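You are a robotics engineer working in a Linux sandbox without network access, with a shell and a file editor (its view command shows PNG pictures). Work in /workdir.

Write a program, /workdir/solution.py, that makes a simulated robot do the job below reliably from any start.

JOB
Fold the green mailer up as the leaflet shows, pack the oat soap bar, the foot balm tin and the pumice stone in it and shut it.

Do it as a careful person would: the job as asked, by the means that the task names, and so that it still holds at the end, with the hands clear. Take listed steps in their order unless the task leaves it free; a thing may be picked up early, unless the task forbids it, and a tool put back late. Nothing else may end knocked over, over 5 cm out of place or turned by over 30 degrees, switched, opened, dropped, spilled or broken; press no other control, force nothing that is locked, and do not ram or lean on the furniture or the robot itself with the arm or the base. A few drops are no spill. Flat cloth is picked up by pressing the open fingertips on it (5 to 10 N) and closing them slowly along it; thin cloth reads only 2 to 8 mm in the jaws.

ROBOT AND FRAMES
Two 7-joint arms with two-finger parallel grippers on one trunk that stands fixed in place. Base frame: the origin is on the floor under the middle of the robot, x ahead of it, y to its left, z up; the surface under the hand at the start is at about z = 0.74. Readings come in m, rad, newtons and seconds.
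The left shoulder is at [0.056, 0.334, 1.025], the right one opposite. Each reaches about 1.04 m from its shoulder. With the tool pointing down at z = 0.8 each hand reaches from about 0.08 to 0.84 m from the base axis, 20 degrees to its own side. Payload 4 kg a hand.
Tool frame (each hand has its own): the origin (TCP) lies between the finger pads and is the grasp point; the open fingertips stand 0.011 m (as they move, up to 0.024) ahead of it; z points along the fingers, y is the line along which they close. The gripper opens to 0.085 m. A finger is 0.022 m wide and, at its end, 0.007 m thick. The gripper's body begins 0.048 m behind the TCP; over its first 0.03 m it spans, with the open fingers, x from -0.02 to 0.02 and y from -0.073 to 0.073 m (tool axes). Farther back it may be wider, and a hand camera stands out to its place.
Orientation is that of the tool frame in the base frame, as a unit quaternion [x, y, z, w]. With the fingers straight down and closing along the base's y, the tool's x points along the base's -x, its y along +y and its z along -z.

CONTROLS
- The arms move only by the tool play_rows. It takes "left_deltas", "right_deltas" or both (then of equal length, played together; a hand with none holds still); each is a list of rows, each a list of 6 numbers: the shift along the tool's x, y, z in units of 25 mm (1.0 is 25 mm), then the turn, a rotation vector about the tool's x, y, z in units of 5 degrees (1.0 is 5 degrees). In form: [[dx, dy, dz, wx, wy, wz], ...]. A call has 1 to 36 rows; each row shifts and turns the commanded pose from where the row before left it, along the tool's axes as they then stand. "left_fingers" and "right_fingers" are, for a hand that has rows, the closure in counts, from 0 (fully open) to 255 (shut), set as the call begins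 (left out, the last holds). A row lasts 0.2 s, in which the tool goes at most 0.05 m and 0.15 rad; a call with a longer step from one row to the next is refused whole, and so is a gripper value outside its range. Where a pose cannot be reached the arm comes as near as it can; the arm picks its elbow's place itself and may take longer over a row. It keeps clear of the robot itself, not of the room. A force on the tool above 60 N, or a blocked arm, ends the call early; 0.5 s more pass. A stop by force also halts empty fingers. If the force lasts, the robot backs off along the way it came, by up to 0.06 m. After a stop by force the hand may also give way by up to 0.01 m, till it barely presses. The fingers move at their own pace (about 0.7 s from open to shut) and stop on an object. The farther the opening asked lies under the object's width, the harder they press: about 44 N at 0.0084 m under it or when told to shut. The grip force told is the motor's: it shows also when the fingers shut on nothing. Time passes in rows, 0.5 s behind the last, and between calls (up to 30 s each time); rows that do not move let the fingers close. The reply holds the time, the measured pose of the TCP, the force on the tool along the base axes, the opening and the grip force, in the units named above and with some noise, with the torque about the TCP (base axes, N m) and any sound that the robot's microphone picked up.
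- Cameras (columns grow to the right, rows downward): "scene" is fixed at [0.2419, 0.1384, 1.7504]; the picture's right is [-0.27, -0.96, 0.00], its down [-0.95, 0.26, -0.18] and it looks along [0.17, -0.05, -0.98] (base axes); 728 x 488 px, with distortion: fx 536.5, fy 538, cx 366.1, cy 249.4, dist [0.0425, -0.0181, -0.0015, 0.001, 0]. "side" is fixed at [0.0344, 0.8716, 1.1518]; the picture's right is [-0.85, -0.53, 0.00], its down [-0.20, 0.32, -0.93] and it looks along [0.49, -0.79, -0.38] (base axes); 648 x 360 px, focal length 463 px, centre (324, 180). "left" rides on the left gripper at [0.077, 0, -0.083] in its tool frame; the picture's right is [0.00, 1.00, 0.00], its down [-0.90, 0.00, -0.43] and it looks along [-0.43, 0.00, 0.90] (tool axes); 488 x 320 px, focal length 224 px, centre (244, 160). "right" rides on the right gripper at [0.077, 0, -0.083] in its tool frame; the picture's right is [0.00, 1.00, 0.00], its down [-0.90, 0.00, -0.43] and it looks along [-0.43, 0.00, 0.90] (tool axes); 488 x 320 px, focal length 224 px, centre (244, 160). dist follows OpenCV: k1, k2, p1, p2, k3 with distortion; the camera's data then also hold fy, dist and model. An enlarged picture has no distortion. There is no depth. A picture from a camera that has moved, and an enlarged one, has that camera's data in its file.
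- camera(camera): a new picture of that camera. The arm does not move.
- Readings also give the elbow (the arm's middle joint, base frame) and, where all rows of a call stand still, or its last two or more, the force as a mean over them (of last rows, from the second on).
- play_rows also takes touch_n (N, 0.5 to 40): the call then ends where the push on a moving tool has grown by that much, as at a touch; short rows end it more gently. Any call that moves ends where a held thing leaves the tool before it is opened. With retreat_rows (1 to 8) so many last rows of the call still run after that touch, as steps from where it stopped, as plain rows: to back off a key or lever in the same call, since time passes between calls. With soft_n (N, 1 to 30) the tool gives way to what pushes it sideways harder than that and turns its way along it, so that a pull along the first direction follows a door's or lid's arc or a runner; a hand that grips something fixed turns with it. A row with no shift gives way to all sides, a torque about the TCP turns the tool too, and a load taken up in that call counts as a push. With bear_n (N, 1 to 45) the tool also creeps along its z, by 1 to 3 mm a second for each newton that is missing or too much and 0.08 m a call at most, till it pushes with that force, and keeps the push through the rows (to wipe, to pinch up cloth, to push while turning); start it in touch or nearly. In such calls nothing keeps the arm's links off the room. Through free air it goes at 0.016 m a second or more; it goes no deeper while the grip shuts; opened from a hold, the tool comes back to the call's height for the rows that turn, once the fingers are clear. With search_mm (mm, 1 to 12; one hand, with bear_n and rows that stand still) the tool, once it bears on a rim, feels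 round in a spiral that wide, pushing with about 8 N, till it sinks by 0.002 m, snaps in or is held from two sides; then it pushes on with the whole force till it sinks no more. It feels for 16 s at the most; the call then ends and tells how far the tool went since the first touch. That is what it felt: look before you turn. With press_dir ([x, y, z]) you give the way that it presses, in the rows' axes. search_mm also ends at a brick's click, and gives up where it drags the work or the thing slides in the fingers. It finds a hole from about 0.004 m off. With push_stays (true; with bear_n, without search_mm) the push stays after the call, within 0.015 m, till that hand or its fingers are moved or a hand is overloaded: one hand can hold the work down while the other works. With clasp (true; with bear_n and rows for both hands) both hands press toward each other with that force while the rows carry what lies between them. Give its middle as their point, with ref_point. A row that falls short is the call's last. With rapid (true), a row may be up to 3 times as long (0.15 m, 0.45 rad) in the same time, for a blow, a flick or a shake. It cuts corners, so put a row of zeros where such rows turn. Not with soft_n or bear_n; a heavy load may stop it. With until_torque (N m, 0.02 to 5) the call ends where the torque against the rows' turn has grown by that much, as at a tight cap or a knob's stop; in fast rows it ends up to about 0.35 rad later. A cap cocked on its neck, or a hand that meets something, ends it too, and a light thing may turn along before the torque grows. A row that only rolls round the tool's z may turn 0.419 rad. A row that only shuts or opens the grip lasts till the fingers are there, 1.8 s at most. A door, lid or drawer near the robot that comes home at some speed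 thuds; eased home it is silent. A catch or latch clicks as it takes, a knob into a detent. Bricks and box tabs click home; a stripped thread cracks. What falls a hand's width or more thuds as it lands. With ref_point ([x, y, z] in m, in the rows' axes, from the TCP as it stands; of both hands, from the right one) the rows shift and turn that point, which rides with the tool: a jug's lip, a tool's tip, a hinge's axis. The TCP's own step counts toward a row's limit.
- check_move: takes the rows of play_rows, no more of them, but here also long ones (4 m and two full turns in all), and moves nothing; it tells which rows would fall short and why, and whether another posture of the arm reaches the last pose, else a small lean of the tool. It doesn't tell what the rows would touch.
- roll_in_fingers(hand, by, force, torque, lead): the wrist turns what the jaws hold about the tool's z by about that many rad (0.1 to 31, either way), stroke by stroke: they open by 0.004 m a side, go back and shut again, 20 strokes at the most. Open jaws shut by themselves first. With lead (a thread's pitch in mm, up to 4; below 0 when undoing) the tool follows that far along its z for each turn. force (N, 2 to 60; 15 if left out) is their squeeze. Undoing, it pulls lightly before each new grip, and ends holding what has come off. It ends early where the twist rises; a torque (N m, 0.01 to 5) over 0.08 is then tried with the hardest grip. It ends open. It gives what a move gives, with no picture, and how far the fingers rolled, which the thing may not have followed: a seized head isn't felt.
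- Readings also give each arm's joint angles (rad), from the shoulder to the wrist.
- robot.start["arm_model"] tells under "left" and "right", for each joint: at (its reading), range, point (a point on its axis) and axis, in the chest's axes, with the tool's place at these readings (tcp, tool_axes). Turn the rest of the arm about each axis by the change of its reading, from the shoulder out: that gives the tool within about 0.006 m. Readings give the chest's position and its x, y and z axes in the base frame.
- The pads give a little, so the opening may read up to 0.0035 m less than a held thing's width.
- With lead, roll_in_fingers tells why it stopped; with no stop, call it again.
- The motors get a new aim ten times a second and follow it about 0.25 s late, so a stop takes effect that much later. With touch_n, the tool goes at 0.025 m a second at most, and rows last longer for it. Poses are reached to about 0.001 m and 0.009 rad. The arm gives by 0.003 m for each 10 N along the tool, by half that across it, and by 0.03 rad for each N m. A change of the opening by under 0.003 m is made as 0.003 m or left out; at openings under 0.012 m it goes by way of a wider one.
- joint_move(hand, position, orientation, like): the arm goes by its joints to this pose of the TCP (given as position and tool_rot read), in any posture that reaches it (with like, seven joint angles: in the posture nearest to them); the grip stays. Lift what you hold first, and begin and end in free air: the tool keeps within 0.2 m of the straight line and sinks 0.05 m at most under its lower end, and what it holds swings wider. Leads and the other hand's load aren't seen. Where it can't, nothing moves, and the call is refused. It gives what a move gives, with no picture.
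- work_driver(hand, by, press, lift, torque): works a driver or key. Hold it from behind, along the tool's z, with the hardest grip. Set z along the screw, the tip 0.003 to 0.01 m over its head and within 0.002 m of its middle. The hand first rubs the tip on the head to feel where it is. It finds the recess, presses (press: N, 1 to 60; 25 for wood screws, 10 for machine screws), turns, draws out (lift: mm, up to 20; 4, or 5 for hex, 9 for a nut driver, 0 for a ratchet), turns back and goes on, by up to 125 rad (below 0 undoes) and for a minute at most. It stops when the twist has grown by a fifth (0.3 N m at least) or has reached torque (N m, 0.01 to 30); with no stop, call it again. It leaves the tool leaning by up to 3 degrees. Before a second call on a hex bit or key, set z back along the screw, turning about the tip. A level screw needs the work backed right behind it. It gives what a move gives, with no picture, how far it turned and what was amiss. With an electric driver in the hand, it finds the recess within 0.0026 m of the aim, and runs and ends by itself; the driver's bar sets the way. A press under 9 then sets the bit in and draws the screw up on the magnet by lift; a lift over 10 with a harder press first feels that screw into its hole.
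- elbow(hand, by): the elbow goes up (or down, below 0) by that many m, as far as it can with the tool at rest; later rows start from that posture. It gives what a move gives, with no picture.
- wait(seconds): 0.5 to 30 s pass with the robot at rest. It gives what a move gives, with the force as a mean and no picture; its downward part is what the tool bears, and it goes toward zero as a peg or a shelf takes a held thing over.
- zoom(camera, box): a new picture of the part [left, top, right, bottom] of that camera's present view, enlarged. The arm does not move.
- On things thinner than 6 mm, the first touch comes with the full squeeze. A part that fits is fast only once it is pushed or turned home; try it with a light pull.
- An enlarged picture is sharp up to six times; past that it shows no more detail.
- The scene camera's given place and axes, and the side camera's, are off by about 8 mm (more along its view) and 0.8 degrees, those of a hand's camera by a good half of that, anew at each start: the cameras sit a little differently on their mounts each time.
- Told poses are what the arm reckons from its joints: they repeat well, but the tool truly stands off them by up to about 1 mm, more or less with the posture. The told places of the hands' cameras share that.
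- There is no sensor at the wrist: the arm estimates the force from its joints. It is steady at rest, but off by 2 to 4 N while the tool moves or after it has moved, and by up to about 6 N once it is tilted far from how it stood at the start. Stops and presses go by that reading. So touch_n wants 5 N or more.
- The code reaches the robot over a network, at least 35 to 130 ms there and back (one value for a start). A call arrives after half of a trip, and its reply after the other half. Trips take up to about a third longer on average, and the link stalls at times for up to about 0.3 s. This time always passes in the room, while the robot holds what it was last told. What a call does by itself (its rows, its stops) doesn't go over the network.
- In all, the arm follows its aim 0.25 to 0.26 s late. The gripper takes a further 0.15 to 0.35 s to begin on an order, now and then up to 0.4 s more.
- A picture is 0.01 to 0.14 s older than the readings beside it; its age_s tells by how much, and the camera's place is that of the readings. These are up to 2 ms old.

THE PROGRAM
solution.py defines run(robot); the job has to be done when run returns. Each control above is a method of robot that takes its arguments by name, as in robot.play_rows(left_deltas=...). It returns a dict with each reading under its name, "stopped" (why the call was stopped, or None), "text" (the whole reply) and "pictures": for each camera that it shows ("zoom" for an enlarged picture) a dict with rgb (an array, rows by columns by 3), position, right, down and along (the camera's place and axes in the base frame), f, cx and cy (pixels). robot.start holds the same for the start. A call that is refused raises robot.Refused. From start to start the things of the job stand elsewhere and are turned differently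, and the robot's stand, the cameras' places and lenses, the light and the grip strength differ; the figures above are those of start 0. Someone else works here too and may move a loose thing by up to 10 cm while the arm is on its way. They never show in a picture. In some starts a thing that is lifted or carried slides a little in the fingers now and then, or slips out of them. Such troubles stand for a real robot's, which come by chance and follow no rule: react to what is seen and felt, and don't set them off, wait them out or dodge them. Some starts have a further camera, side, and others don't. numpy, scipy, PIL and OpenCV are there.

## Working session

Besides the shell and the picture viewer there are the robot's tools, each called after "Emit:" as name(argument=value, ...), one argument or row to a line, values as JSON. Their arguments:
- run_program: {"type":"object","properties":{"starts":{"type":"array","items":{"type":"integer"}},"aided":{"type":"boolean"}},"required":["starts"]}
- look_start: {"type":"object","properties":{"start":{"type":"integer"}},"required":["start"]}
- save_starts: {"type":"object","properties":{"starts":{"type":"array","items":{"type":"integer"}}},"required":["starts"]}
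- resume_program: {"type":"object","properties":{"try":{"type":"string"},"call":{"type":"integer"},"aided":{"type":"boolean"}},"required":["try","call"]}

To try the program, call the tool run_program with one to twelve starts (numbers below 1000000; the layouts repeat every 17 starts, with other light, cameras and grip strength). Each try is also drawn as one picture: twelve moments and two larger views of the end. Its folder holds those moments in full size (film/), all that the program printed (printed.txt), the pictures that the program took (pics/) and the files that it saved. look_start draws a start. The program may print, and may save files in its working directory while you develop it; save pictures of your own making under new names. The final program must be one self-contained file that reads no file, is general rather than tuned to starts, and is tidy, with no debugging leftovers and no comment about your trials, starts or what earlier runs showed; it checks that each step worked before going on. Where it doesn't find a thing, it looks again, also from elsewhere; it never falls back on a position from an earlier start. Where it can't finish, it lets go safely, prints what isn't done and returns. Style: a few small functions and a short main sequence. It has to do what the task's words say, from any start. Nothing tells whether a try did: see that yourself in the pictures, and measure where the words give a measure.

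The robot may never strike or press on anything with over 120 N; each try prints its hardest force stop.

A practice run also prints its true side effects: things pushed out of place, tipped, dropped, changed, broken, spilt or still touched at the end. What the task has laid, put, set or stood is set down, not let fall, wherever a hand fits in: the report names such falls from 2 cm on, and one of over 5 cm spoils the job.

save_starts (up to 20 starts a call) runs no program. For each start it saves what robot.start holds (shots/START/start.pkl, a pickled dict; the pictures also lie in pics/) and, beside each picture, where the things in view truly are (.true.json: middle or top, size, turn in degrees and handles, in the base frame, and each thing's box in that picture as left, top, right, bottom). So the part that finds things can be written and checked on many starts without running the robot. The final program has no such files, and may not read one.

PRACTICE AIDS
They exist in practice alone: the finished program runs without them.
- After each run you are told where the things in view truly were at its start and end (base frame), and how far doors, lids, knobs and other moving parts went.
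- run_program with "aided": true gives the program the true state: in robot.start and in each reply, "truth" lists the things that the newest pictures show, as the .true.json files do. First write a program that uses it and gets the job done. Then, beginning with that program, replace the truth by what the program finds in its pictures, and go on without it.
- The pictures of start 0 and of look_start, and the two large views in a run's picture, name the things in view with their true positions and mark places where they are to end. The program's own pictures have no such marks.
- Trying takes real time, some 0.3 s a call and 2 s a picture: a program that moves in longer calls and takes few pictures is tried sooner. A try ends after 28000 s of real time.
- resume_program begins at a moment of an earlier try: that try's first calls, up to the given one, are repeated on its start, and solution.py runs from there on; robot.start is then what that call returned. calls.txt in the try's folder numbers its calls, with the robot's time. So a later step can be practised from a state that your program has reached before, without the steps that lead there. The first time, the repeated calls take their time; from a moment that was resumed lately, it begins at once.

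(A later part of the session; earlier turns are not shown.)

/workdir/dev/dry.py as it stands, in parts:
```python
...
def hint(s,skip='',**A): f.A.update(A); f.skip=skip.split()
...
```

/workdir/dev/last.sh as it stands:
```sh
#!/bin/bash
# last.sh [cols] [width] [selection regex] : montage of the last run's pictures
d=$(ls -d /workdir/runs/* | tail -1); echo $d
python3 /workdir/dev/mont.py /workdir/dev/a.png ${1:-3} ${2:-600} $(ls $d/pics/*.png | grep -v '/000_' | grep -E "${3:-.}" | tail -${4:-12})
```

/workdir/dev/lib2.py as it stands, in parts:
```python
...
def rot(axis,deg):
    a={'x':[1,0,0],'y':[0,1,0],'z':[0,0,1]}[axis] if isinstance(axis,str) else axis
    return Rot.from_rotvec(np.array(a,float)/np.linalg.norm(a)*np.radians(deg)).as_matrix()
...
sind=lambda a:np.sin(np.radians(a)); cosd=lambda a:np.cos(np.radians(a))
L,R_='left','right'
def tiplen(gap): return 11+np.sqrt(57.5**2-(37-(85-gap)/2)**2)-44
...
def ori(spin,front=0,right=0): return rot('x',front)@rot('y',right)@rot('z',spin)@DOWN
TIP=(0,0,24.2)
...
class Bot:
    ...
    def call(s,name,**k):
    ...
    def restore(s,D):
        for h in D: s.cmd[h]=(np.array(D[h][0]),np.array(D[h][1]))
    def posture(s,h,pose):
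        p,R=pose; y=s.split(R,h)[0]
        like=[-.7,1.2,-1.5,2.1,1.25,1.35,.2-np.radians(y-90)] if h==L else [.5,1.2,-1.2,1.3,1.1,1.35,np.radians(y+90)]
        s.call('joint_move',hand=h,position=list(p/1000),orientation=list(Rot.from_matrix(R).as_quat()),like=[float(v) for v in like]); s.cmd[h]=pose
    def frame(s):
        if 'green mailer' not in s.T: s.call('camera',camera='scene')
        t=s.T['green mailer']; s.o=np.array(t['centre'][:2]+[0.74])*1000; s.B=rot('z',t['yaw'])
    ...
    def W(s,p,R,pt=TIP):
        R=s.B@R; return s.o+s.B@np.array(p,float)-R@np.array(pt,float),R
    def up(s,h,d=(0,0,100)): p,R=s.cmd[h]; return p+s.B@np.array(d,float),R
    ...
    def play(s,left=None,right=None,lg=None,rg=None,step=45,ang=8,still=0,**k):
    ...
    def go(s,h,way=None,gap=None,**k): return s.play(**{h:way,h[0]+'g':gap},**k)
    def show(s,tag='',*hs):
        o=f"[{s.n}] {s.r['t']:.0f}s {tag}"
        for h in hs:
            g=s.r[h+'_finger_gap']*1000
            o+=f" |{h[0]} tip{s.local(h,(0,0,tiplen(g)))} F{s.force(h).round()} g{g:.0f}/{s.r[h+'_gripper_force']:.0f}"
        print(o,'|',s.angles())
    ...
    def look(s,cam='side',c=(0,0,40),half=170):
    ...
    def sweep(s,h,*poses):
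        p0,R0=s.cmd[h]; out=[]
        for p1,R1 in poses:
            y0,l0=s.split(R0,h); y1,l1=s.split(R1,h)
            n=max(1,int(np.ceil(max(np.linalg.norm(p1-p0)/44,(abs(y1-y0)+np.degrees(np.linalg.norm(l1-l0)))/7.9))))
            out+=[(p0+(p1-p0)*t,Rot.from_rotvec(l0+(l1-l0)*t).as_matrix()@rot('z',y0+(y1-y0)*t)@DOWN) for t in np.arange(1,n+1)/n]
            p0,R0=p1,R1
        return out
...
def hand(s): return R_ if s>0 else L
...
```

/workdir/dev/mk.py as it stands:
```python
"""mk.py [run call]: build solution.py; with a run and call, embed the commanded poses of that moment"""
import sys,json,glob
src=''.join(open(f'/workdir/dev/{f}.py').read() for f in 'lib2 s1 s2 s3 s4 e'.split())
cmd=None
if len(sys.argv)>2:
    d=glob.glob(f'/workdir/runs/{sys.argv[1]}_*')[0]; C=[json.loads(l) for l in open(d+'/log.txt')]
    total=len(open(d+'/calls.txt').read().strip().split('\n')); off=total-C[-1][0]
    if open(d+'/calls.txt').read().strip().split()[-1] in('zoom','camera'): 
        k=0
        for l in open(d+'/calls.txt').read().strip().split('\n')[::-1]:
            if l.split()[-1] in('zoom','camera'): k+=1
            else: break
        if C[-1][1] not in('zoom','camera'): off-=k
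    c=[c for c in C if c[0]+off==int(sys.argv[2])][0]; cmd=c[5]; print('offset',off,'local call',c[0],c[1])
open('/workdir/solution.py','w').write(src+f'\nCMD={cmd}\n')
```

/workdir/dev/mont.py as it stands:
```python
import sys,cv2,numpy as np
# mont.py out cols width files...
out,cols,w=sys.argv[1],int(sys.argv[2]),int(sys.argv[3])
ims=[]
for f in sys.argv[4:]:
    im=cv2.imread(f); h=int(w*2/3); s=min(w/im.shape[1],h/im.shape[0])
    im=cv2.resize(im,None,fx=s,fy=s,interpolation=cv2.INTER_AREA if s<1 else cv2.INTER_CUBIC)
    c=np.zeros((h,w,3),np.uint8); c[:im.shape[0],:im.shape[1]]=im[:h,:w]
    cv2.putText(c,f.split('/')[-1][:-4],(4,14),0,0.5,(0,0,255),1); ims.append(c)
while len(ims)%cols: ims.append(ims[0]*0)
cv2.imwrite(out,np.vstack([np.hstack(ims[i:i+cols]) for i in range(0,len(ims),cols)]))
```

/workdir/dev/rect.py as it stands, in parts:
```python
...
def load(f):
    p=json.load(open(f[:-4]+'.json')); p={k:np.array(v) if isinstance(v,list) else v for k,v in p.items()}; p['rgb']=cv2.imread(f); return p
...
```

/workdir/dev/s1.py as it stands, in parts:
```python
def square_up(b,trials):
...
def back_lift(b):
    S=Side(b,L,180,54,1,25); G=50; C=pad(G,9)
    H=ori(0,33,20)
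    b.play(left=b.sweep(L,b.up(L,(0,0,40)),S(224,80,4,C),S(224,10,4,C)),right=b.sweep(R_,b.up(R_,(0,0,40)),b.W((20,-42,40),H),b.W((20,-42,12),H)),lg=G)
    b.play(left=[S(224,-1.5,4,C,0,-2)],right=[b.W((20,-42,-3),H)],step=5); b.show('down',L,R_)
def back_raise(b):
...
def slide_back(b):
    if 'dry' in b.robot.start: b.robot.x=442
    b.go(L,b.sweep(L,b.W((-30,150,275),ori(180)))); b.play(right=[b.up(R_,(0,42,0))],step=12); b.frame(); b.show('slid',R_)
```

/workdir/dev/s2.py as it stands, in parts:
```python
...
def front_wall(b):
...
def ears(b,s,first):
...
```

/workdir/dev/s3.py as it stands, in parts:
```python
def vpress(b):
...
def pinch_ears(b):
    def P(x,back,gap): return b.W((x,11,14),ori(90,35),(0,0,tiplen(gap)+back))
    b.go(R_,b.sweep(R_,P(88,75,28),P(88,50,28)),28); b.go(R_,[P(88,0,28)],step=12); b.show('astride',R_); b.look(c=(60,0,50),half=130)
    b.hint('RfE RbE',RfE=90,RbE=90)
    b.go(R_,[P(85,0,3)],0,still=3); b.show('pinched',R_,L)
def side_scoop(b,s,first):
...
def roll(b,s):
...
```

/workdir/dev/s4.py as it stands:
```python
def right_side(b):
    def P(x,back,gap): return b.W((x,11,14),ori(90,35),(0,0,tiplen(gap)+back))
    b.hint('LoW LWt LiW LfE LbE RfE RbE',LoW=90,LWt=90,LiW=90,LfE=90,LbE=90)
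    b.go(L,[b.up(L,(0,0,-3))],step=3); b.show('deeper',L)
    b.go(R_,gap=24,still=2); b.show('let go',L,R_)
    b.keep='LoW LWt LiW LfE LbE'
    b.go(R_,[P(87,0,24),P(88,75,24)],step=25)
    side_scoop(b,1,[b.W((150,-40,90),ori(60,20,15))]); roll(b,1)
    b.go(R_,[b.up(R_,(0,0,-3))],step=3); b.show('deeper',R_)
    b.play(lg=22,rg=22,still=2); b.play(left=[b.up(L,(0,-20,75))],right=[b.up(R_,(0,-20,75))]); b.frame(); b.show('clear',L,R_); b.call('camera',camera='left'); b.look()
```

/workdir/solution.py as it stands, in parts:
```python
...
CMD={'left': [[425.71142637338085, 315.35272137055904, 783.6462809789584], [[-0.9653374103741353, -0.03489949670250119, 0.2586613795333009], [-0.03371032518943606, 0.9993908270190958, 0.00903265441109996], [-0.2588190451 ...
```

View /workdir/dev/a.png

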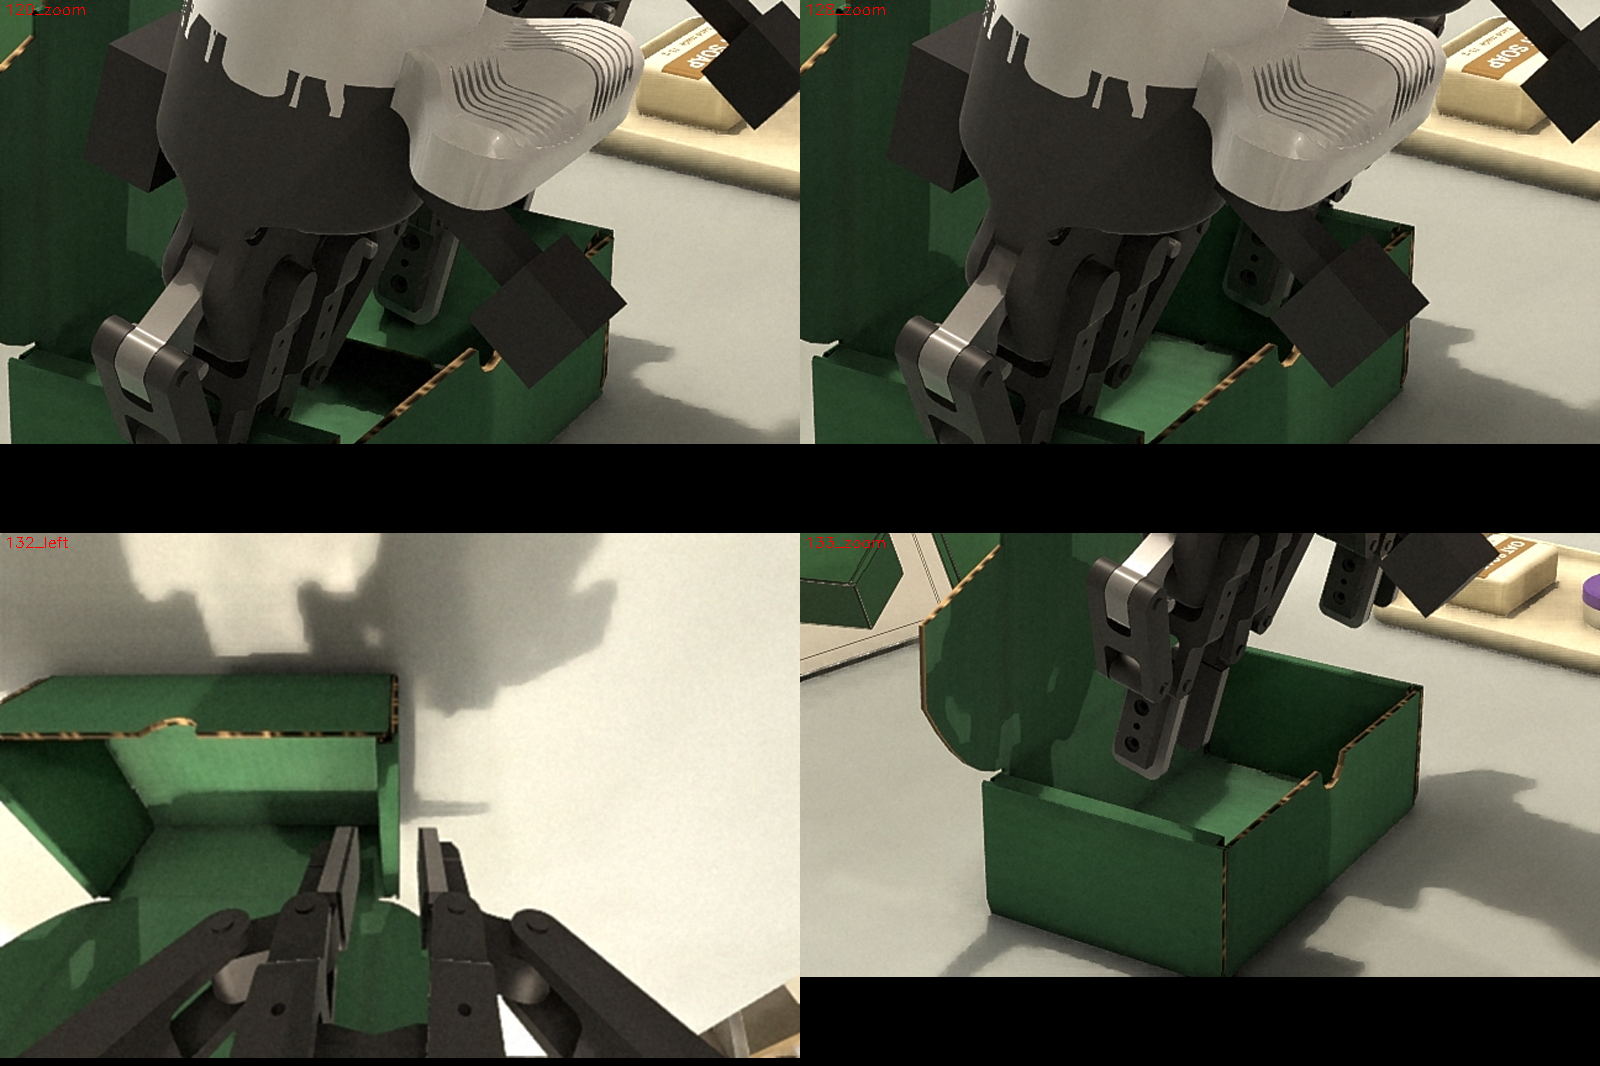

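```bash
cd /workdir && python3 - <<'E'
import json
for n in (0,3,5):
  for t in json.load(open(f'shots/{n}/pics/000_scene.true.json')) if isinstance(json.load(open(f'shots/{n}/pics/000_scene.true.json')),list) else json.load(open(f'shots/{n}/pics/000_scene.true.json'))['things']:
    if 'mailer' not in t['name'] or t['name'] in('green mailer','green mailer inside'): print(n,t)
E
cat >> dev/s4.py <<'E'
def onlid(b,s,th,x,l,d,pt,tilt=20):
    """hand s comes from its side; pt of the tool at x, l along the lid, d in front of it"""
    Q=rot('x',th); return b.W(np.array([0,54.1,59.4])+Q@[s*x,-d,l],Q@ori(0 if s>0 else 180,0,s*(90-tilt)),pt)
def press_tops(b):
    for s in(1,-1):
        h=hand(s); P=lambda z:b.W((s*84,0,z),ori(90,15))
        b.go(h,[P(80),P(66)],0)
        for z in(58,55,52): b.go(h,[P(z)],step=3); b.show(f'top {z}',h)
        b.go(h,[P(100)]); b.show('off',h)
def hold_lid(b,s,first):
    h=hand(s); P=lambda x,th=0:onlid(b,s,th,x,65,0,TIP)
    b.hint('',LoW=90,LWt=90,LiW=90,RoW=90,RWt=90,RiW=90,bW=90,fW=90,lid=0,RfE=90,RbE=90)
    b.go(h,b.sweep(h,*first,P(150),P(64)),36); b.hint('lid Llidwing Rlidwing'); b.go(h,gap=0,still=4); b.show('lid held',h)
def pack(b):
    b.go(L,[onlid(b,-1,-10,64,65,0,TIP)],ang=4); b.hint('',lid=-10); b.show('lid back',L)
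    for name,w,x,depth in(('oat soap bar',44,1,17),('pumice stone',40,-1,17),('foot balm tin',48,0,11)):
        t=b.T.get(name,dict(centre=[.39,-.12,.755],yaw=89,size=[0,0,.022])); c=np.array(t['centre'])*1000; H=t['size'][2]*1000; lean=8*abs(x)
        Rp=rot('z',(t['yaw']%180-180 if x else -90)-90)@ori(90,lean)
        G=lambda dz,g:(c+[0,0,H/2-depth+dz]-Rp@[0,0,tiplen(g)],Rp)
        b.go(R_,b.sweep(R_,b.up(R_,(0,0,20)),G(100,w),G(30,w)),w+18); b.go(R_,[G(0,w)],step=15); b.go(R_,gap=w-5,still=4); b.show('gripped',R_)
        Rb=ori(90,lean) if x else ori(0); B=lambda dz,y=6:b.W((20*x if x else -2,y,3+H-depth+dz),Rb,(0,0,tiplen(w)))
        b.go(R_,b.sweep(R_,G(85,w),B(80,0 if x else -4))); b.show('over',R_)
        b.go(R_,[B(12,6 if x else -8)],step=20); b.go(R_,[B(-2,6 if x else -8)],step=4,touch_n=5); b.show('set',R_); b.look(c=(0,0,50),half=130)
        b.go(R_,gap=w+5,still=3); b.go(R_,[b.up(R_,(0,-4,30 if x else 80))],step=15)
        if x:
            P=lambda u,z:b.W((x*(u-w-12.5),6,z),ori(90,lean))
            b.go(R_,[P(34,34)],0,still=2); b.go(R_,[P(34,9),P(72,9),P(62,9),P(62,90)],step=12)
        b.frame(); t=b.T.get(name)
        if t: print(name,b.B.T@(np.array(t['centre'])*1000-b.o),t['yaw'],t.get('tilt'))
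        b.show('packed',R_,L)
    b.call('camera',camera='right')
E
cat > dev/e.py <<'E'
def main(b,dry):
    b.frame()
    if dry:
        b.posture(L,b.W((-150,0,200),ori(180))); b.posture(R_,b.W((150,0,200),ori(0)))
        square_up(b,[(-97,-5,4)]); back_lift(b); back_raise(b)
        slide_back(b); front_wall(b)
        ears(b,1,{R_:[b.up(R_,(30,-10,10))],L:[b.up(L,(0,0,15))]})
        ears(b,-1,{L:[b.up(L,(-30,-10,50)),b.W((-160,-40,90),ori(200,10,-35))],R_:[b.W((110,-5,110),ori(-30,10,22))]})
        vpress(b); pinch_ears(b)
        b.keep='RfE RbE'
        side_scoop(b,-1,[b.up(L,(-12,-12,50))]); roll(b,-1); right_side(b)
    else: b.restore(CMD); b.call('camera',camera='scene')
    press_tops(b); hold_lid(b,-1,[b.W((-170,-20,110),ori(120,15,-20))]); pack(b)
E
python3 dev/mk.py 025 101; python3 dev/dry.py 88 99 105 124 2>&1 | tail -50
```

```text
0 {'name': 'green mailer', 'centre': [0.405, 0.232, 0.741], 'size': [0.176, 0.108, 0.003], 'yaw': -72.0, 'tilt': 0, 'foot_top_z': [0.74, 0.743], 'box': [239, 225, 347, 322]}
0 {'name': 'oat soap bar', 'centre': [0.469, -0.124, 0.755], 'size': [0.072, 0.044, 0.023], 'yaw': 89.0, 'tilt': 0, 'foot_top_z': [0.744, 0.767], 'box': [440, 175, 482, 206]}
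0 {'name': 'green mailer inside', 'top': [0.409, 0.233, 0.743], 'size': [0.132, 0.081], 'yaw': -72.0}
0 {'name': 'foot balm tin', 'centre': [0.391, -0.122, 0.754], 'size': [0.048, 0.048, 0.021], 'yaw': 89.0, 'tilt': 0, 'foot_top_z': [0.744, 0.765], 'box': [459, 216, 486, 241]}
0 {'name': 'pumice stone', 'centre': [0.313, -0.12, 0.755], 'size': [0.074, 0.04, 0.022], 'yaw': 89.0, 'tilt': 0, 'foot_top_z': [0.744, 0.766], 'box': [463, 253, 504, 282]}
0 {'name': 'gift tray', 'centre': [0.391, -0.122, 0.746], 'size': [0.15, 0.25, 0.013], 'yaw': 89.0, 'tilt': 0, 'foot_top_z': [0.74, 0.753], 'box': [418, 160, 527, 301]}
3 {'name': 'green mailer', 'centre': [0.559, 0.158, 0.741], 'size': [0.176, 0.108, 0.003], 'yaw': -29.0, 'tilt': 0, 'foot_top_z': [0.74, 0.743], 'box': [255, 201, 347, 294]}
3 {'name': 'oat soap bar', 'centre': [0.543, -0.148, 0.755], 'size': [0.072, 0.044, 0.023], 'yaw': -120.0, 'tilt': 0, 'foot_top_z': [0.744, 0.767], 'box': [417, 280, 456, 321]}
3 {'name': 'green mailer inside', 'top': [0.561, 0.161, 0.743], 'size': [0.132, 0.081], 'yaw': -29.0}
3 {'name': 'foot balm tin', 'centre': [0.61, -0.187, 0.754], 'size': [0.048, 0.048, 0.021], 'yaw': -120.0, 'tilt': 0, 'foot_top_z': [0.744, 0.765], 'box': [452, 263, 476, 287]}
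3 {'name': 'pumice stone', 'centre': [0.678, -0.226, 0.755], 'size': [0.074, 0.04, 0.022], 'yaw': -120.0, 'tilt': 0, 'foot_top_z': [0.744, 0.766], 'box': [474, 233, 510, 269]}
5 {'name': 'green mailer', 'centre': [0.368, 0.102, 0.741], 'size': [0.176, 0.108, 0.003], 'yaw': -68.0, 'tilt': 0, 'foot_top_z': [0.74, 0.743], 'box': [288, 247, 366, 298]}
5 {'name': 'oat soap bar', 'centre': [0.313, -0.208, 0.755], 'size': [0.072, 0.044, 0.023], 'yaw': -98.0, 'tilt': 0, 'foot_top_z': [0.744, 0.767], 'box': [418, 335, 454, 369]}
5 {'name': 'green mailer inside', 'top': [0.372, 0.103, 0.743], 'size': [0.132, 0.081], 'yaw': -68.0}
5 {'name': 'foot balm tin', 'centre': [0.391, -0.218, 0.754], 'size': [0.048, 0.048, 0.021], 'yaw': -98.0, 'tilt': 0, 'foot_top_z': [0.744, 0.765], 'box': [444, 313, 465, 335]}
5 {'name': 'pumice stone', 'centre': [0.468, -0.228, 0.755], 'size': [0.074, 0.04, 0.022], 'yaw': -98.0, 'tilt': 0, 'foot_top_z': [0.744, 0.766], 'box': [455, 282, 489, 312]}
5 {'name': 'gift tray', 'centre': [0.391, -0.218, 0.746], 'size': [0.15, 0.25, 0.013], 'yaw': -98.0, 'tilt': 0, 'foot_top_z': [0.74, 0.753], 'box': [398, 266, 509, 388]}
offset 73 local call 28 play_rows
[89] 175s top 58
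[90] 176s top 55
  call 91/1 rows: R.pad+/RfE 2@0, R.pad-/RfE 2@0
[91] 177s top 52
[92] 178s off
[94] 180s top 58
[95] 181s top 55
[96] 181s top 52
[97] 182s off
[99] 189s lid held
[100] 191s lid back
[103] 197s gripped
[104] 201s over
[106] 204s set
  call 107/4 rows: R.knuck-/RWt 3@0, R.knuck-/RiW 3@0
[110] 211s packed
[113] 217s gripped
[114] 221s over
[116] 224s set
[120] 231s packed
[123] 238s gripped
[124] 240s over
  call 126/4 rows: R.link-/fW -1@3, R.knuck-/fW -0@2, R.knuck+/lid 2@3
[126] 243s set
  call 127/4 rows: R.link-/fW -1@0, R.knuck-/fW -1@0, R.link+/bW 4@0, R.knuck+/bW 3@0, R.knuck+/lid 2@0
  call 128/6 rows: R.fing-/fW 4@2
[128] 246s packed
left min [-1.35, 1.18, -1.91, 1.39, 0.58, 1.26, 1.22, 0.93] 
   max [-0.76, 1.81, -1.63, 2.32, 1.57, 1.49, 1.8, 1.19] j6 min at 98.0 j6 max at 98.0 j4 max at 88.0
right min [-0.15, 0.7, -1.13, 0.74, 0.73, 0.78, 0.04, 1.13] 
   max [0.74, 1.33, -0.81, 2.01, 1.24, 1.51, 1.71, 1.35] j6 min at 123.0 j6 max at 121.0 j4 max at 123.0
```

Emit:
resume_program(
  try="runs/025_start0",
  call=101,
  aided=true,
)

```text
start 0: the program ran to its end; ended at 282 s after 47 calls; force stops 0; side effects: gift mailer lid is still touched; gift mailer left dust is still touched; picture: runs/026_start0/film.png
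truly, at the start (base frame, m): green mailer middle [0.405, 0.232, 0.741], turned -72.0 degrees; oat soap bar middle [0.469, -0.124, 0.755], turned 89.0 degrees; green mailer inside top [0.409, 0.233, 0.743], turned -72.0 degrees; foot balm tin middle [0.391, -0.122, 0.754], turned 89.0 degrees; pumice stone middle [0.313, -0.12, 0.755], turned 89.0 degrees; green mailer left lid wing middle [0.533, 0.376, 0.741], turned to 0.0 degrees (shut 90.0, open 0.0); green mailer left back ear middle [0.45, 0.361, 0.741], turned to 0.0 degrees (shut 90.0, open 0.0); green mailer lid middle [0.562, 0.282, 0.741], turned to -0.0 degrees (shut 90.0, open 0.0); gift tray middle [0.391, -0.122, 0.746], turned 89.0 degrees; green mailer back wall middle [0.485, 0.258, 0.741], turned to -0.0 degrees (shut 90.0, open 0.0); green mailer tuck flap middle [0.636, 0.306, 0.741], turned to -0.0 degrees (shut 90.0, open 0.0); green mailer left outer wall middle [0.37, 0.344, 0.741], turned to -0.0 degrees (shut 90.0, open 0.0); green mailer left wall top middle [0.36, 0.375, 0.741], turned to 0.0 degrees (shut 90.0, open 0.0); green mailer right inner wall middle [0.461, 0.059, 0.741], turned to 0.0 degrees (shut 90.0, open 0.0); green mailer left inner wall middle [0.35, 0.405, 0.741], turned to 0.0 degrees (shut 90.0, open 0.0); green mailer right lid wing middle [0.592, 0.189, 0.741], turned to 0.0 degrees (shut 90.0, open 0.0)
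truly, at the end (base frame, m): green mailer middle [0.44, 0.23, 0.742], turned -88.0 degrees; oat soap bar middle [0.453, 0.186, 0.755], turned -176.0 degrees; green mailer inside top [0.444, 0.23, 0.743], turned -88.0 degrees; foot balm tin middle [0.432, 0.235, 0.764], turned 88.0 degrees; pumice stone middle [0.439, 0.275, 0.754], turned -178.0 degrees; green mailer left lid wing middle [0.501, 0.33, 0.852], turned to -0.4 degrees (shut 90.0, open 0.0); green mailer lid middle [0.504, 0.232, 0.851], turned to -7.6 degrees (shut 90.0, open 0.0); green mailer left wall top middle [0.437, 0.315, 0.8], turned to 87.6 degrees (shut 90.0, open 0.0); green mailer front wall middle [0.386, 0.228, 0.77], turned to 89.5 degrees (shut 90.0, open 0.0); green mailer tuck flap middle [0.516, 0.233, 0.928], turned to 1.2 degrees (shut 90.0, open 0.0); green mailer right wall top middle [0.443, 0.145, 0.8], turned to 87.3 degrees (shut 90.0, open 0.0); green mailer back wall middle [0.495, 0.232, 0.771], turned to 88.3 degrees (shut 90.0, open 0.0); green mailer left inner wall middle [0.437, 0.311, 0.771], turned to 91.7 degrees (shut 90.0, open 0.0); green mailer left outer wall middle [0.437, 0.318, 0.771], turned to 89.5 degrees (shut 90.0, open 0.0); green mailer right inner wall middle [0.443, 0.149, 0.771], turned to 92.0 degrees (shut 90.0, open 0.0); green mailer left front ear middle [0.406, 0.314, 0.769], turned to 89.5 degrees (shut 90.0, open 0.0)
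truly, parts that move: green mailer left lid wing turns from 90 (shut) to 0 (open) degrees: 0 at the start, -1.4 to 0.8 on the way, -0.4 at the end; green mailer left back ear turns from 90 (shut) to 0 (open) degrees: 0 at the start, 0 to 0 on the way, 0 at the end; green mailer lid turns from 90 (shut) to 0 (open) degrees: -0 at the start, -7.8 to 2.3 on the way, -7.6 at the end; green mailer back wall turns from 90 (shut) to 0 (open) degrees: -0 at the start, -0 to 90.2 on the way, 88.3 at the end; green mailer tuck flap turns from 90 (shut) to 0 (open) degrees: -0 at the start, -0 to 1.3 on the way, 1.2 at the end; green mailer left outer wall turns from 90 (shut) to 0 (open) degrees: -0 at the start, -0 to 90.4 on the way, 89.5 at the end; green mailer left wall top turns from 90 (shut) to 0 (open) degrees: 0 at the start, 0 to 87.9 on the way, 87.6 at the end; green mailer right inner wall turns from 90 (shut) to 0 (open) degrees: 0 at the start, 0 to 108.4 on the way, 92 at the end
E=90 LiW=92 LoW=90 RWt=87 bW=90 fW=89 lid=2 tuck=1
[18] 230s over |r tip[21.4  4.1 87.9] F[ 1.  1. -0.] g43/16 | ![ 1. -9. 13.] -88 tilt12 LWt=88 RWt=87 RbE=90 RfE=90 RiW=92 RoW=90 bW=90 fW=89 lid=2 tuck=1
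   >20 stopped in row 4 (right hand): the force on the tool changed by as much as was asked; the commanded pose now lies on the row's line, as far along as the tool got
[20] 233s set |r tip[21.9  8.7  9.8] F[1. 2. 1.] g43/16 | ![ 1. -3.  2.] -89 tilt1 LWt=88 LiW=92 RWt=87 RbE=89 RfE=90 RiW=92 RoW=90 bW=88 fW=89 lid=-7 tuck=1
oat soap bar [355.   21.6  15. ] 89.0 0
[26] 242s packed |r tip[ 4.1 10.4 91. ] F[ 2.  1. -1.] g0/34 |l tip[-66.7  70.9 122.9] F[-1.  1. -3.] g3/38 | ![0. 0. 5.] -88 tilt4 LWt=88 LiW=92 RWt=87 RbE=90 RiW=92 RoW=90 bW=89 fW=89 lid=-5 tuck=1
[29] 250s gripped |r tip[ 346.3 -133.9    9.4] F[1. 1. 1.] g40/21 | ![0. 1. 5.] -88 tilt4 LWt=88 LfE=90 LiW=92 LoW=90 RWt=87 bW=89 fW=89 lid=-5 tuck=1
[30] 254s over |r tip[-19.5  -0.8  88.1] F[1. 2. 0.] g40/22 | ![0. 0. 5.] -88 tilt4 LWt=88 LfE=90 LiW=92 LoW=90 RWt=87 RfE=90 RiW=92 bW=89 fW=89 lid=-4 tuck=1
   >32 stopped in row 4 (right hand): the force on the tool changed by as much as was asked; the commanded pose now lies on the row's line, as far along as the tool got
[32] 257s set |r tip[-19.2   4.8   8.1] F[0. 1. 1.] g40/21 | ![0. 3. 1.] -89 LWt=88 LfE=90 LiW=92 LoW=90 RfE=90 RiW=92 RoW=90 bW=88 fW=89 lid=-8 tuck=1
pumice stone [-42.    0.5  15. ] -178.0 1
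[37] 265s packed |r tip[-10.1   2.7  90.7] F[1. 1. 1.] g0/35 |l tip[-66.8  67.  123.1] F[-1.  2. -3.] g3/39 | ![0. 0. 2.] -88 tilt1 LWt=88 LfE=90 LiW=92 LoW=90 RWt=87 RiW=92 bW=88 fW=89 lid=-7 tuck=1
[40] 272s gripped |r tip[350.4 -58.2  13.6] F[ 1.  0. -0.] g48/17 | ![0. 0. 2.] -88 tilt1 LWt=88 LfE=90 LiW=92 LoW=90 RWt=87 bW=88 fW=90 lid=-7 tuck=1
[41] 275s over |r tip[-1.6 -3.5 93.1] F[ 3.  0. -1.] g48/17 | ![0. 0. 2.] -88 tilt1 LWt=88 LfE=90 LiW=92 LoW=90 RWt=87 RiW=92 bW=88 fW=90 lid=-7 tuck=1
   >43 stopped in row 4 (right hand): the force on the tool changed by as much as was asked; the commanded pose now lies on the row's line, as far along as the tool got
[43] 278s set |r tip[-1.9 -7.6 21.2] F[2. 1. 2.] g48/16 | ![0. 0. 1.] -88 LWt=88 LfE=90 LiW=92 LoW=90 RWt=87 RfE=90 RiW=92 RoW=90 bW=88 fW=90 lid=-8
foot balm tin [-5.3 -7.8 24. ] 88.0 35
[46] 282s packed |r tip[ -3.3 -11.9 102.5] F[0. 1. 1.] g54/0 |l tip[-67.   66.  123.1] F[ 0.  1. -4.] g3/39 | ![0. 0. 2.] -88 LWt=88 LfE=90 LiW=92 LoW=90 RWt=87 RiW=92 bW=88 fW=90 lid=-8 tuck=1
```

```bash
cd /workdir && bash dev/last.sh 2 800 . 4; cut -c1-200 runs/026_start0/printed.txt | head -16; cat runs/026_start0/calls.txt | tail -48 | tr '\n' ';'
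```

```text
/workdir/runs/026_start0
[3] 201s top 58 |r tip[84.8  3.  63.8] F[ 1. -1.  9.] g0/34 | ![ 1. -0.  1.] -88 LWt=81 LfE=90 LiW=98 Llidwing=-1 LoW=90 RWt=81 RbE=90 RfE=90 RiW=98 RoW=90 lid=2
[4] 202s top 55 |r tip[84.6  3.  63.5] F[ 3. -1. 14.] g0/34 | ![ 1. -0.  1.] -88 LWt=81 LfE=90 LiW=98 Llidwing=-1 LoW=90 RWt=83 RbE=90 RfE=90 RiW=96 RoW=90 lid=2
[5] 203s top 52 |r tip[84.3  2.9 62.9] F[ 4. -2. 18.] g0/34 | ![ 1. -0.  1.] -88 LWt=81 LfE=90 LiW=98 Llidwing=-1 LoW=90 RWt=87 RbE=90 RfE=90 RiW=92 RoW=90 lid=2
[6] 204s off |r tip[85.6  2.2 99.7] F[ 0.  2. -0.] g0/34 | ![ 2. -0.  1.] -88 LWt=81 LfE=90 LiW=98 Llidwing=-1 LoW=90 RWt=87 RbE=90 RfE=90 RiW=92 RoW=90 lid=2
[8] 207s top 58 |l tip[-84.4   0.9  63.3] F[-2. -0. 14.] g0/34 | ![ 2. -0.  1.] -88 LWt=81 LfE=90 LiW=98 Llidwing=-1 LoW=90 RWt=87 RbE=90 RfE=90 RiW=92 RoW=90 lid=2
[9] 208s top 55 |l tip[-84.3   1.   63.1] F[-2. -2. 22.] g0/34 | ![ 2. -0.  1.] -88 LWt=84 LfE=90 LiW=96 Llidwing=-1 LoW=90 RWt=87 RbE=90 RfE=90 RiW=92 RoW=90 lid=2
[10] 208s top 52 |l tip[-84.1   1.   62.8] F[-3. -2. 27.] g0/34 | ![ 2. -0.  1.] -88 LWt=88 LfE=90 LiW=93 Llidwing=-1 LoW=90 RWt=87 RbE=90 RfE=90 RiW=92 RoW=90 lid=2
[11] 210s off |l tip[-85.7   0.9  99.5] F[-2.  3. -1.] g0/35 | ![ 2. -1.  1.] -88 LWt=88 LfE=90 LiW=92 Llidwing=-1 LoW=90 RWt=87 RbE=90 RfE=90 RiW=92 RoW=90 lid=2
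[13] 217s lid held |l tip[-65.5  54.8 123.7] F[-2.  3. -3.] g3/39 | ![ 1. -0.  3.] -88 tilt1 LWt=88 LiW=92 LoW=90 RWt=87 RbE=90 RfE=90 RiW=92 RoW=90 lid=1 tuck=1
[14] 218s lid back |l tip[-65.8  65.8 122.8] F[ 1.  1. -4.] g3/29 | ![  2. -10.  14.] -88 tilt12 LWt=88 LiW=92 LoW=90 RWt=87 RbE=90 RfE=90 RiW=92 RoW=90 lid=2 tuck=1
[17] 226s gripped |r tip[359.3  18.3  10.7] F[2. 0. 0.] g43/16 | ![ 2. -9. 13.] -88 tilt12 LWt=88 LfE=90 LiW=92 LoW=90 RWt=87 bW=90 fW=89 lid=2 tuck=1
[18] 230s over |r tip[21.4  4.1 87.9] F[ 1.  1. -0.] g43/16 | ![ 1. -9. 13.] -88 tilt12 LWt=88 RWt=87 RbE=90 RfE=90 RiW=92 RoW=90 bW=90 fW=89 lid=2 tuck=1
   >20 stopped in row 4 (right hand): the force on the tool changed by as much as was asked; the commanded pose now lies on the row's line, as far along as the tool got
[20] 233s set |r tip[21.9  8.7  9.8] F[1. 2. 1.] g43/16 | ![ 1. -3.  2.] -89 tilt1 LWt=88 LiW=92 RWt=87 RbE=89 RfE=90 RiW=92 RoW=90 bW=88 fW=89 lid=-7 tuck=1
oat soap bar [355.   21.6  15. ] 89.0 0
[26] 242s packed |r tip[ 4.1 10.4 91. ] F[ 2.  1. -1.] g0/34 |l tip[-66.7  70.9 122.9] F[-1.  1. -3.] g3/38 | ![0. 0. 5.] -88 tilt4 LWt=88 LiW=92 RWt=87 RbE=90 RiW=92 RoW=90 bW=89 fW=89 lid=-5 tuck=1
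101 198.3 s play_rows;102 198.5 s camera;103 200.0 s play_rows;104 201.4 s play_rows;105 202.2 s play_rows;106 203.1 s play_rows;107 204.1 s play_rows;108 205.6 s play_rows;109 206.9 s play_rows;110 207.7 s play_rows;111 208.5 s play_rows;112 209.6 s play_rows;113 215.0 s play_rows;114 217.2 s play_rows;115 218.5 s play_rows;116 222.5 s play_rows;117 223.5 s play_rows;118 225.8 s play_rows;119 229.7 s play_rows;120 231.1 s play_rows;121 232.8 s play_rows;122 232.9 s camera;123 233.1 s zoom;124 234.9 s play_rows;125 236.3 s play_rows;126 238.0 s play_rows;127 241.7 s play_rows;128 245.8 s play_rows;129 246.9 s play_rows;130 249.5 s play_rows;131 253.7 s play_rows;132 255.2 s play_rows;133 256.9 s play_rows;134 257.1 s zoom;135 258.9 s play_rows;136 260.1 s play_rows;137 261.4 s play_rows;138 265.0 s play_rows;139 269.0 s play_rows;140 270.1 s play_rows;141 272.5 s play_rows;142 275.4 s play_rows;143 277.0 s play_rows;144 278.4 s play_rows;145 278.5 s zoom;146 280.3 s play_rows;147 282.2 s play_rows;148 282.3 s camera;
```

View /workdir/dev/a.png

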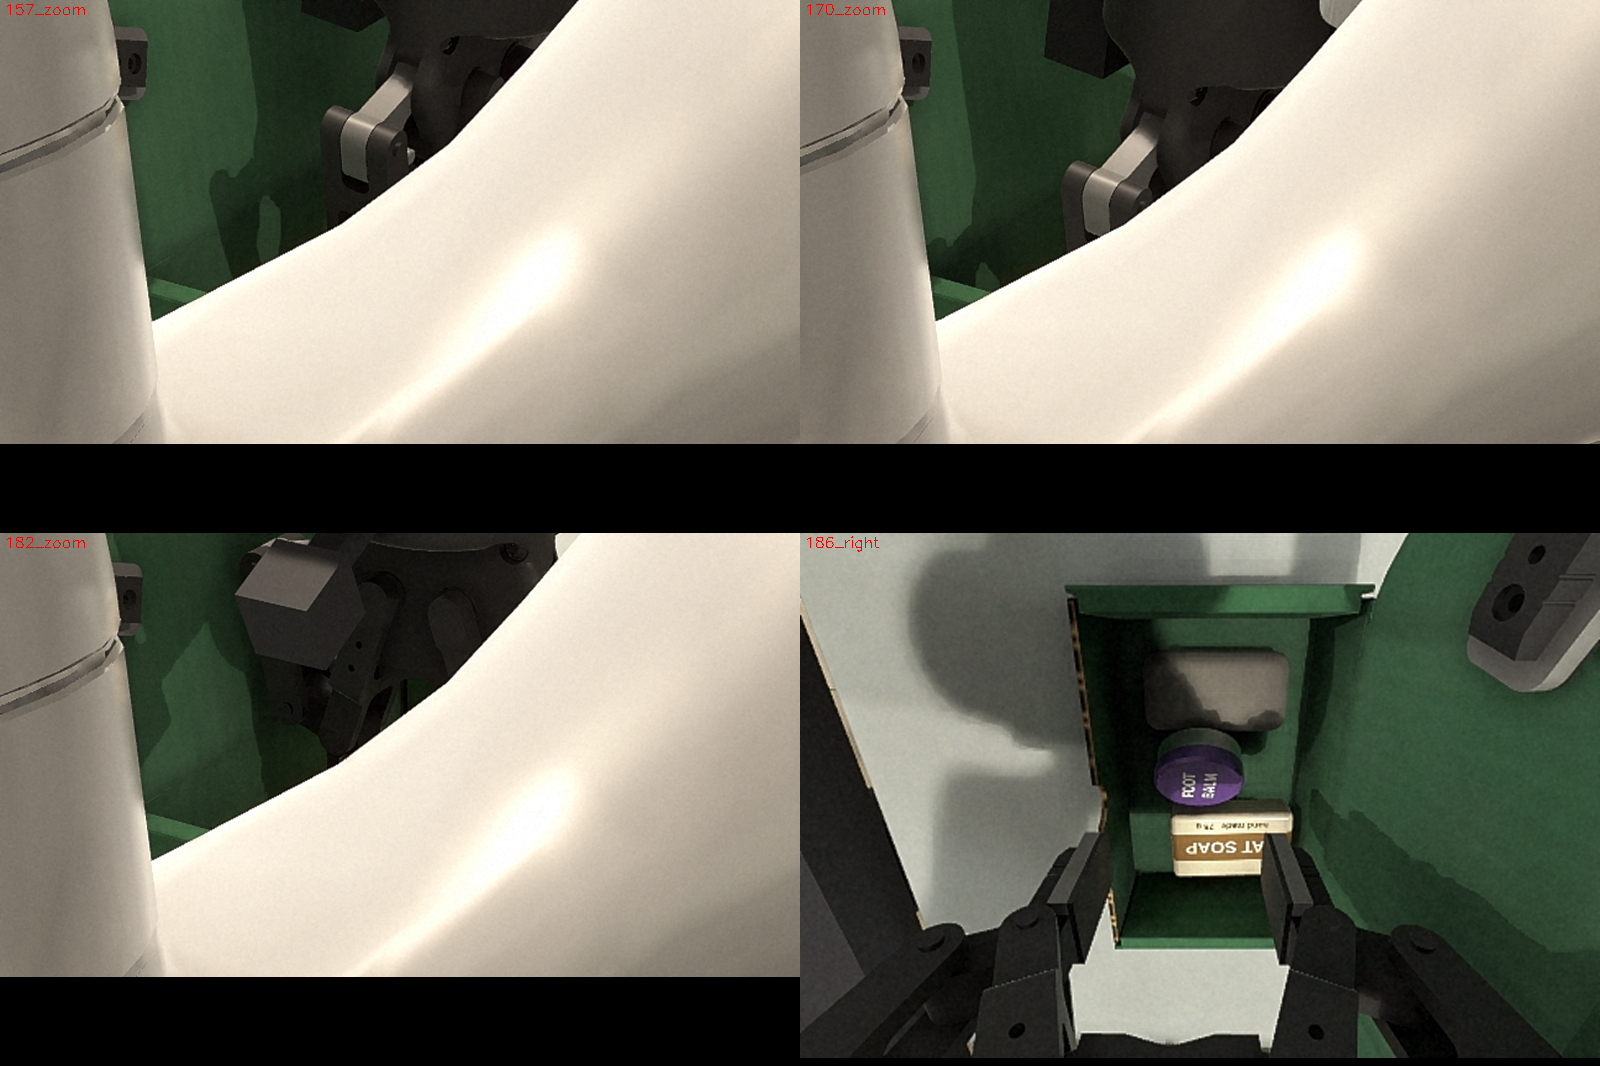

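```bash
cd /workdir && python3 - <<'E'
s=open('dev/s4.py').read()
s=s[:s.index('def pack(b)')]+'''def pack(b):
    for name,w,x,depth in(('oat soap bar',44,1,17),('pumice stone',40,-1,17),('foot balm tin',48,0,11)):
        t=b.T.get(name,dict(centre=[.39,-.12,.755],yaw=89,size=[0,0,.022])); c=np.array(t['centre'])*1000; H=t['size'][2]*1000; lean=8*abs(x)
        Rp=rot('z',(t['yaw']%180-180 if x else -30)-90)@ori(90,lean)
        G=lambda dz,g:(c+[0,0,H/2-depth+dz]-Rp@[0,0,tiplen(g)],Rp)
        b.go(R_,b.sweep(R_,b.up(R_,(0,0,20)),G(100,w),G(30,w)),w+18); b.go(R_,[G(0,w)],step=15); b.go(R_,gap=w-5,still=4); b.show('gripped',R_)
        Rb=ori(90,lean) if x else ori(142); B=lambda dz,y=6:b.W((20*x if x else -2,y,3+H-depth+dz),Rb,(0,0,tiplen(w)))
        b.go(R_,b.sweep(R_,G(85,w),B(80,0 if x else -4))); b.show('over',R_)
        b.go(R_,[B(15,6 if x else -1)],step=20); b.go(R_,[B(-2,6 if x else -1)],step=4,touch_n=5); b.show('set',R_)
        b.go(R_,gap=w+4,still=3); b.go(R_,[b.up(R_,(0,-4,30 if x else 80))],step=15)
        if x:
            P=lambda u,z:b.W((x*(u-w-7),6,z),ori(90,lean))
            b.go(R_,[P(34,34)],0,still=2); b.go(R_,[P(34,9),P(72.5,9)],step=12); b.show('pushed',R_); b.go(R_,[P(62,9),P(62,90)],step=20)
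        b.call('camera',camera='right'); b.frame(); t=b.T.get(name)
        if t: print(name,b.B.T@(np.array(t['centre'])*1000-b.o),t['yaw'],t.get('tilt'))
def front_pad(s,g): return (11,-s*g/2,tiplen(g))
LW=84
def wing(b,s,first,end):
    h=hand(s); G=40; n='LR'[s>0]; F=lambda x,d,g=G,l=LW:onlid(b,s,0,x,l,d,front_pad(s,g))
    b.hint('')
    b.go(h,b.sweep(h,*first,F(150,-22),F(112,-16,l=78)),G); b.hint(n+'lidwing lid')
    b.go(h,[F(78.7+33*cosd(a),33*sind(a)-9,l=78) for a in(0,20,40,60,80)],step=10); b.show('wing 80',h,hand(-s))
    b.go(h,[F(76,27,l=80),F(64,26),F(52,22)],step=8); b.show('wing 130',h,hand(-s))
    b.go(h,[F(52,18,28)],28,still=2); b.go(h,[F(52,end-1.5,max(end,6))],end,still=3); b.show('wing pinched',h,hand(-s)); b.hint(**{n+'lidwing':165})
def ontuck(b,th,psi,r,off=0,lean=25):
    a=th+psi; e=np.array([0,-sind(a),cosd(a)]); n=np.array([0,cosd(a),sind(a)])
    c=np.array([25,54.1-104.8*sind(th),59.4+104.8*cosd(th)])+r*e+(1.5+off)*n
    return b.W(c,ori(0,lean),(0,0,24.2) if a<125 else (0,7,24.2))
def shut(b):
    wing(b,1,[b.W((120,-30,130),ori(60,0,25)),b.W((190,30,150),ori(0,0,60))],0)
    b.hint('Llidwing lid'); b.go(L,gap=36,still=2); b.go(L,[onlid(b,-1,0,150,65,0,TIP)])
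    wing(b,-1,[],12)
    F=lambda s,th,x,d,g:onlid(b,s,th,x,LW,d,front_pad(s,g))
    b.hint('lid Llidwing Rlidwing tuck')
    b.play(left=[F(-1,th,52,10.5,12) for th in range(5,51,5)],right=[F(1,th,52,4.5,6) for th in range(5,51,5)]); b.hint('lid Llidwing Rlidwing',lid=50); b.show('50',L,R_)
    b.go(R_,[F(1,50,52,20,28)],28,still=2); b.go(R_,[F(1,50,80,20,28)],step=8); b.hint('lid Llidwing',Rlidwing=90); b.go(R_,[F(1,50,140,20,28)]); b.show('wing out',L); b.look(c=(0,0,70),half=160)
    b.go(R_,b.sweep(R_,b.W((130,-50,200),ori(0,25,25)),ontuck(b,50,0,35,40),ontuck(b,50,0,35,8)),0); b.hint('lid Llidwing tuck')
    b.go(R_,[ontuck(b,50,p,35) for p in range(0,116,15)]+[ontuck(b,50,114,32)],step=12); b.show('tuck',R_,L); b.hint('lid Llidwing tuck',tuck=114)
    T=(54,58,62,65,68); b.play(left=[F(-1,th,52,10.5,12) for th in T],right=[ontuck(b,th,114,30) for th in T]); b.hint('lid Llidwing tuck',lid=68); b.show('68',L,R_); b.call('camera',camera='right')
    Ld=lambda th,off:b.W((10,54.1-92*sind(th)+(1.5+off)*cosd(th),59.4+92*cosd(th)+(1.5+off)*sind(th)),ori(0,10))
    b.go(R_,[ontuck(b,68,105,30,12),ontuck(b,68,105,-20,12),Ld(68,15),Ld(68,0)],step=15); b.show('on lid',R_)
    b.go(L,[F(-1,68,52,13,24)],24,still=2); b.go(L,[F(-1,68,82,13,24)],step=8); b.go(L,[F(-1,68,140,13,24)]); b.show('left out',R_)
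    b.go(R_,[Ld(th,0) for th in(72,76,80,84,88,91)],step=8); b.show('shut',R_)
    b.go(R_,[Ld(90,50)],step=10); b.call('wait',seconds=2); b.show('off'); b.look(c=(0,0,50),half=130); b.call('camera',camera='right')
'''
open('dev/s4.py','w').write(s)
s=open('dev/e.py').read()
s=s[:s.index("    else: b.restore")]+'''        press_tops(b); hold_lid(b,-1,[b.W((-170,-20,110),ori(120,15,-20))])
    else: b.restore(CMD); b.call('camera',camera='scene')
    b.hint(''); pack(b); shut(b)
'''
open('dev/e.py','w').write(s)
E
python3 dev/mk.py 026 114; python3 dev/dry.py 120 133 141 147 149 2>&1 | tail -50
```

```text
offset 101 local call 13 play_rows
  call 120/7 rows: R.cube/lid 0@0, R.cube/tuck 4@0, ** L.pad+/R.cube 14@6
[120] 229s pushed
  call 121/6 rows: R.cube/lid 0@0, R.cube/tuck 0@3
[124] 236s gripped
  call 125/13 rows: R.cube/tuck 2@11, R.knuck-/lid 2@12, R.knuck-/tuck -1@12
[125] 240s over
  call 126/4 rows: R.knuck-/lid -1@0, R.knuck-/tuck -1@0, R.cube/tuck -1@3, R.cube/lid -1@3, R.base/tuck 3@2, R.base/lid 2@3, ** L.pad+/R.cube 16@3
  call 127/5 rows: R.knuck-/lid -1@0, R.base/lid 2@0, R.cube/lid -1@0, R.cube/tuck -1@0, ** L.pad+/R.cube 15@1, R.link+/fW 3@2, R.knuck+/fW 2@4, R.knuck-/bW 4@4
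[127] 243s set
  call 128/4 rows: R.link+/fW -1@0, R.knuck+/fW -1@0, R.link-/bW 1@0, R.knuck-/bW 1@0, R.link-/lid 2@0, R.knuck-/lid -1@0, R.base/lid 2@0, R.cube/lid -1@0, R.cube/tuck -1@0, ** L.pad+/R.cube 15@0
  call 129/6 rows: R.link-/lid 2@0, R.knuck-/lid -1@0, R.base/lid 3@0, R.cube/lid -0@0, R.cube/tuck -0@0, ** L.pad+/R.cube 16@0, R.base/tuck 3@1, R.knuck-/tuck -1@3
  call 130/30 rows: R.knuck-/tuck 2@0, R.cube/tuck 0@1, R.fing-/Rlidwing 2@29
[131] 255s wing 80
[132] 257s wing 130
[134] 259s wing pinched
  call 137/2 rows: L.fing+/Llidwing 2@1
[138] 265s wing 80
[139] 267s wing 130
[141] 269s wing pinched
[142] 272s 50
[145] 275s wing out
  call 146/16 rows: R.pad-/tuck 2@15, R.fing-/tuck -1@15
[147] 282s tuck
  call 148/5 rows: L.link+/LoW 1@4, L.link+/LWt 2@4, L.knuck+/fW 4@4, L.knuck+/LoW 1@4, L.knuck+/LWt 1@4, R.pad-/fW 2@4
[148] 283s 68
[149] 286s on lid
  call 150/3 rows: L.link+/fW 4@0, L.knuck+/fW 3@0, L.knuck+/LfE 4@0, L.fing+/LoW 4@0, L.link+/LoW 0@0, L.knuck+/LoW 0@0, L.fing+/LWt 3@0, L.link+/LWt 1@0, L.knuck+/LWt 2@0, L.fing+/LiW 3@0
  call 151/4 rows: L.fing+/LoW 1@2, L.fing+/LWt 0@2, L.fing+/LiW 1@1
[152] 289s left out
  call 153/6 rows: R.fing-/fW 2@5
[153] 291s shut
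[154] 293s off
left min [-1.62, 1.76, -1.85, 1.23, 0.59, 1.1, 1.29, 0.73] 
   max [-1.13, 2.36, -1.69, 2.0, 1.04, 1.53, 2.39, 0.95] j6 min at 142.0 j6 max at 137.0 j4 max at 148.0
right min [-0.57, 0.28, -1.52, 0.73, -0.29, -1.02, 0.47, 0.99] 
   max [1.61, 1.67, 0.69, 2.36, 1.21, 1.6, 2.68, 1.43] j6 min at 145.0 j6 max at 125.0 j4 max at 146.0
```

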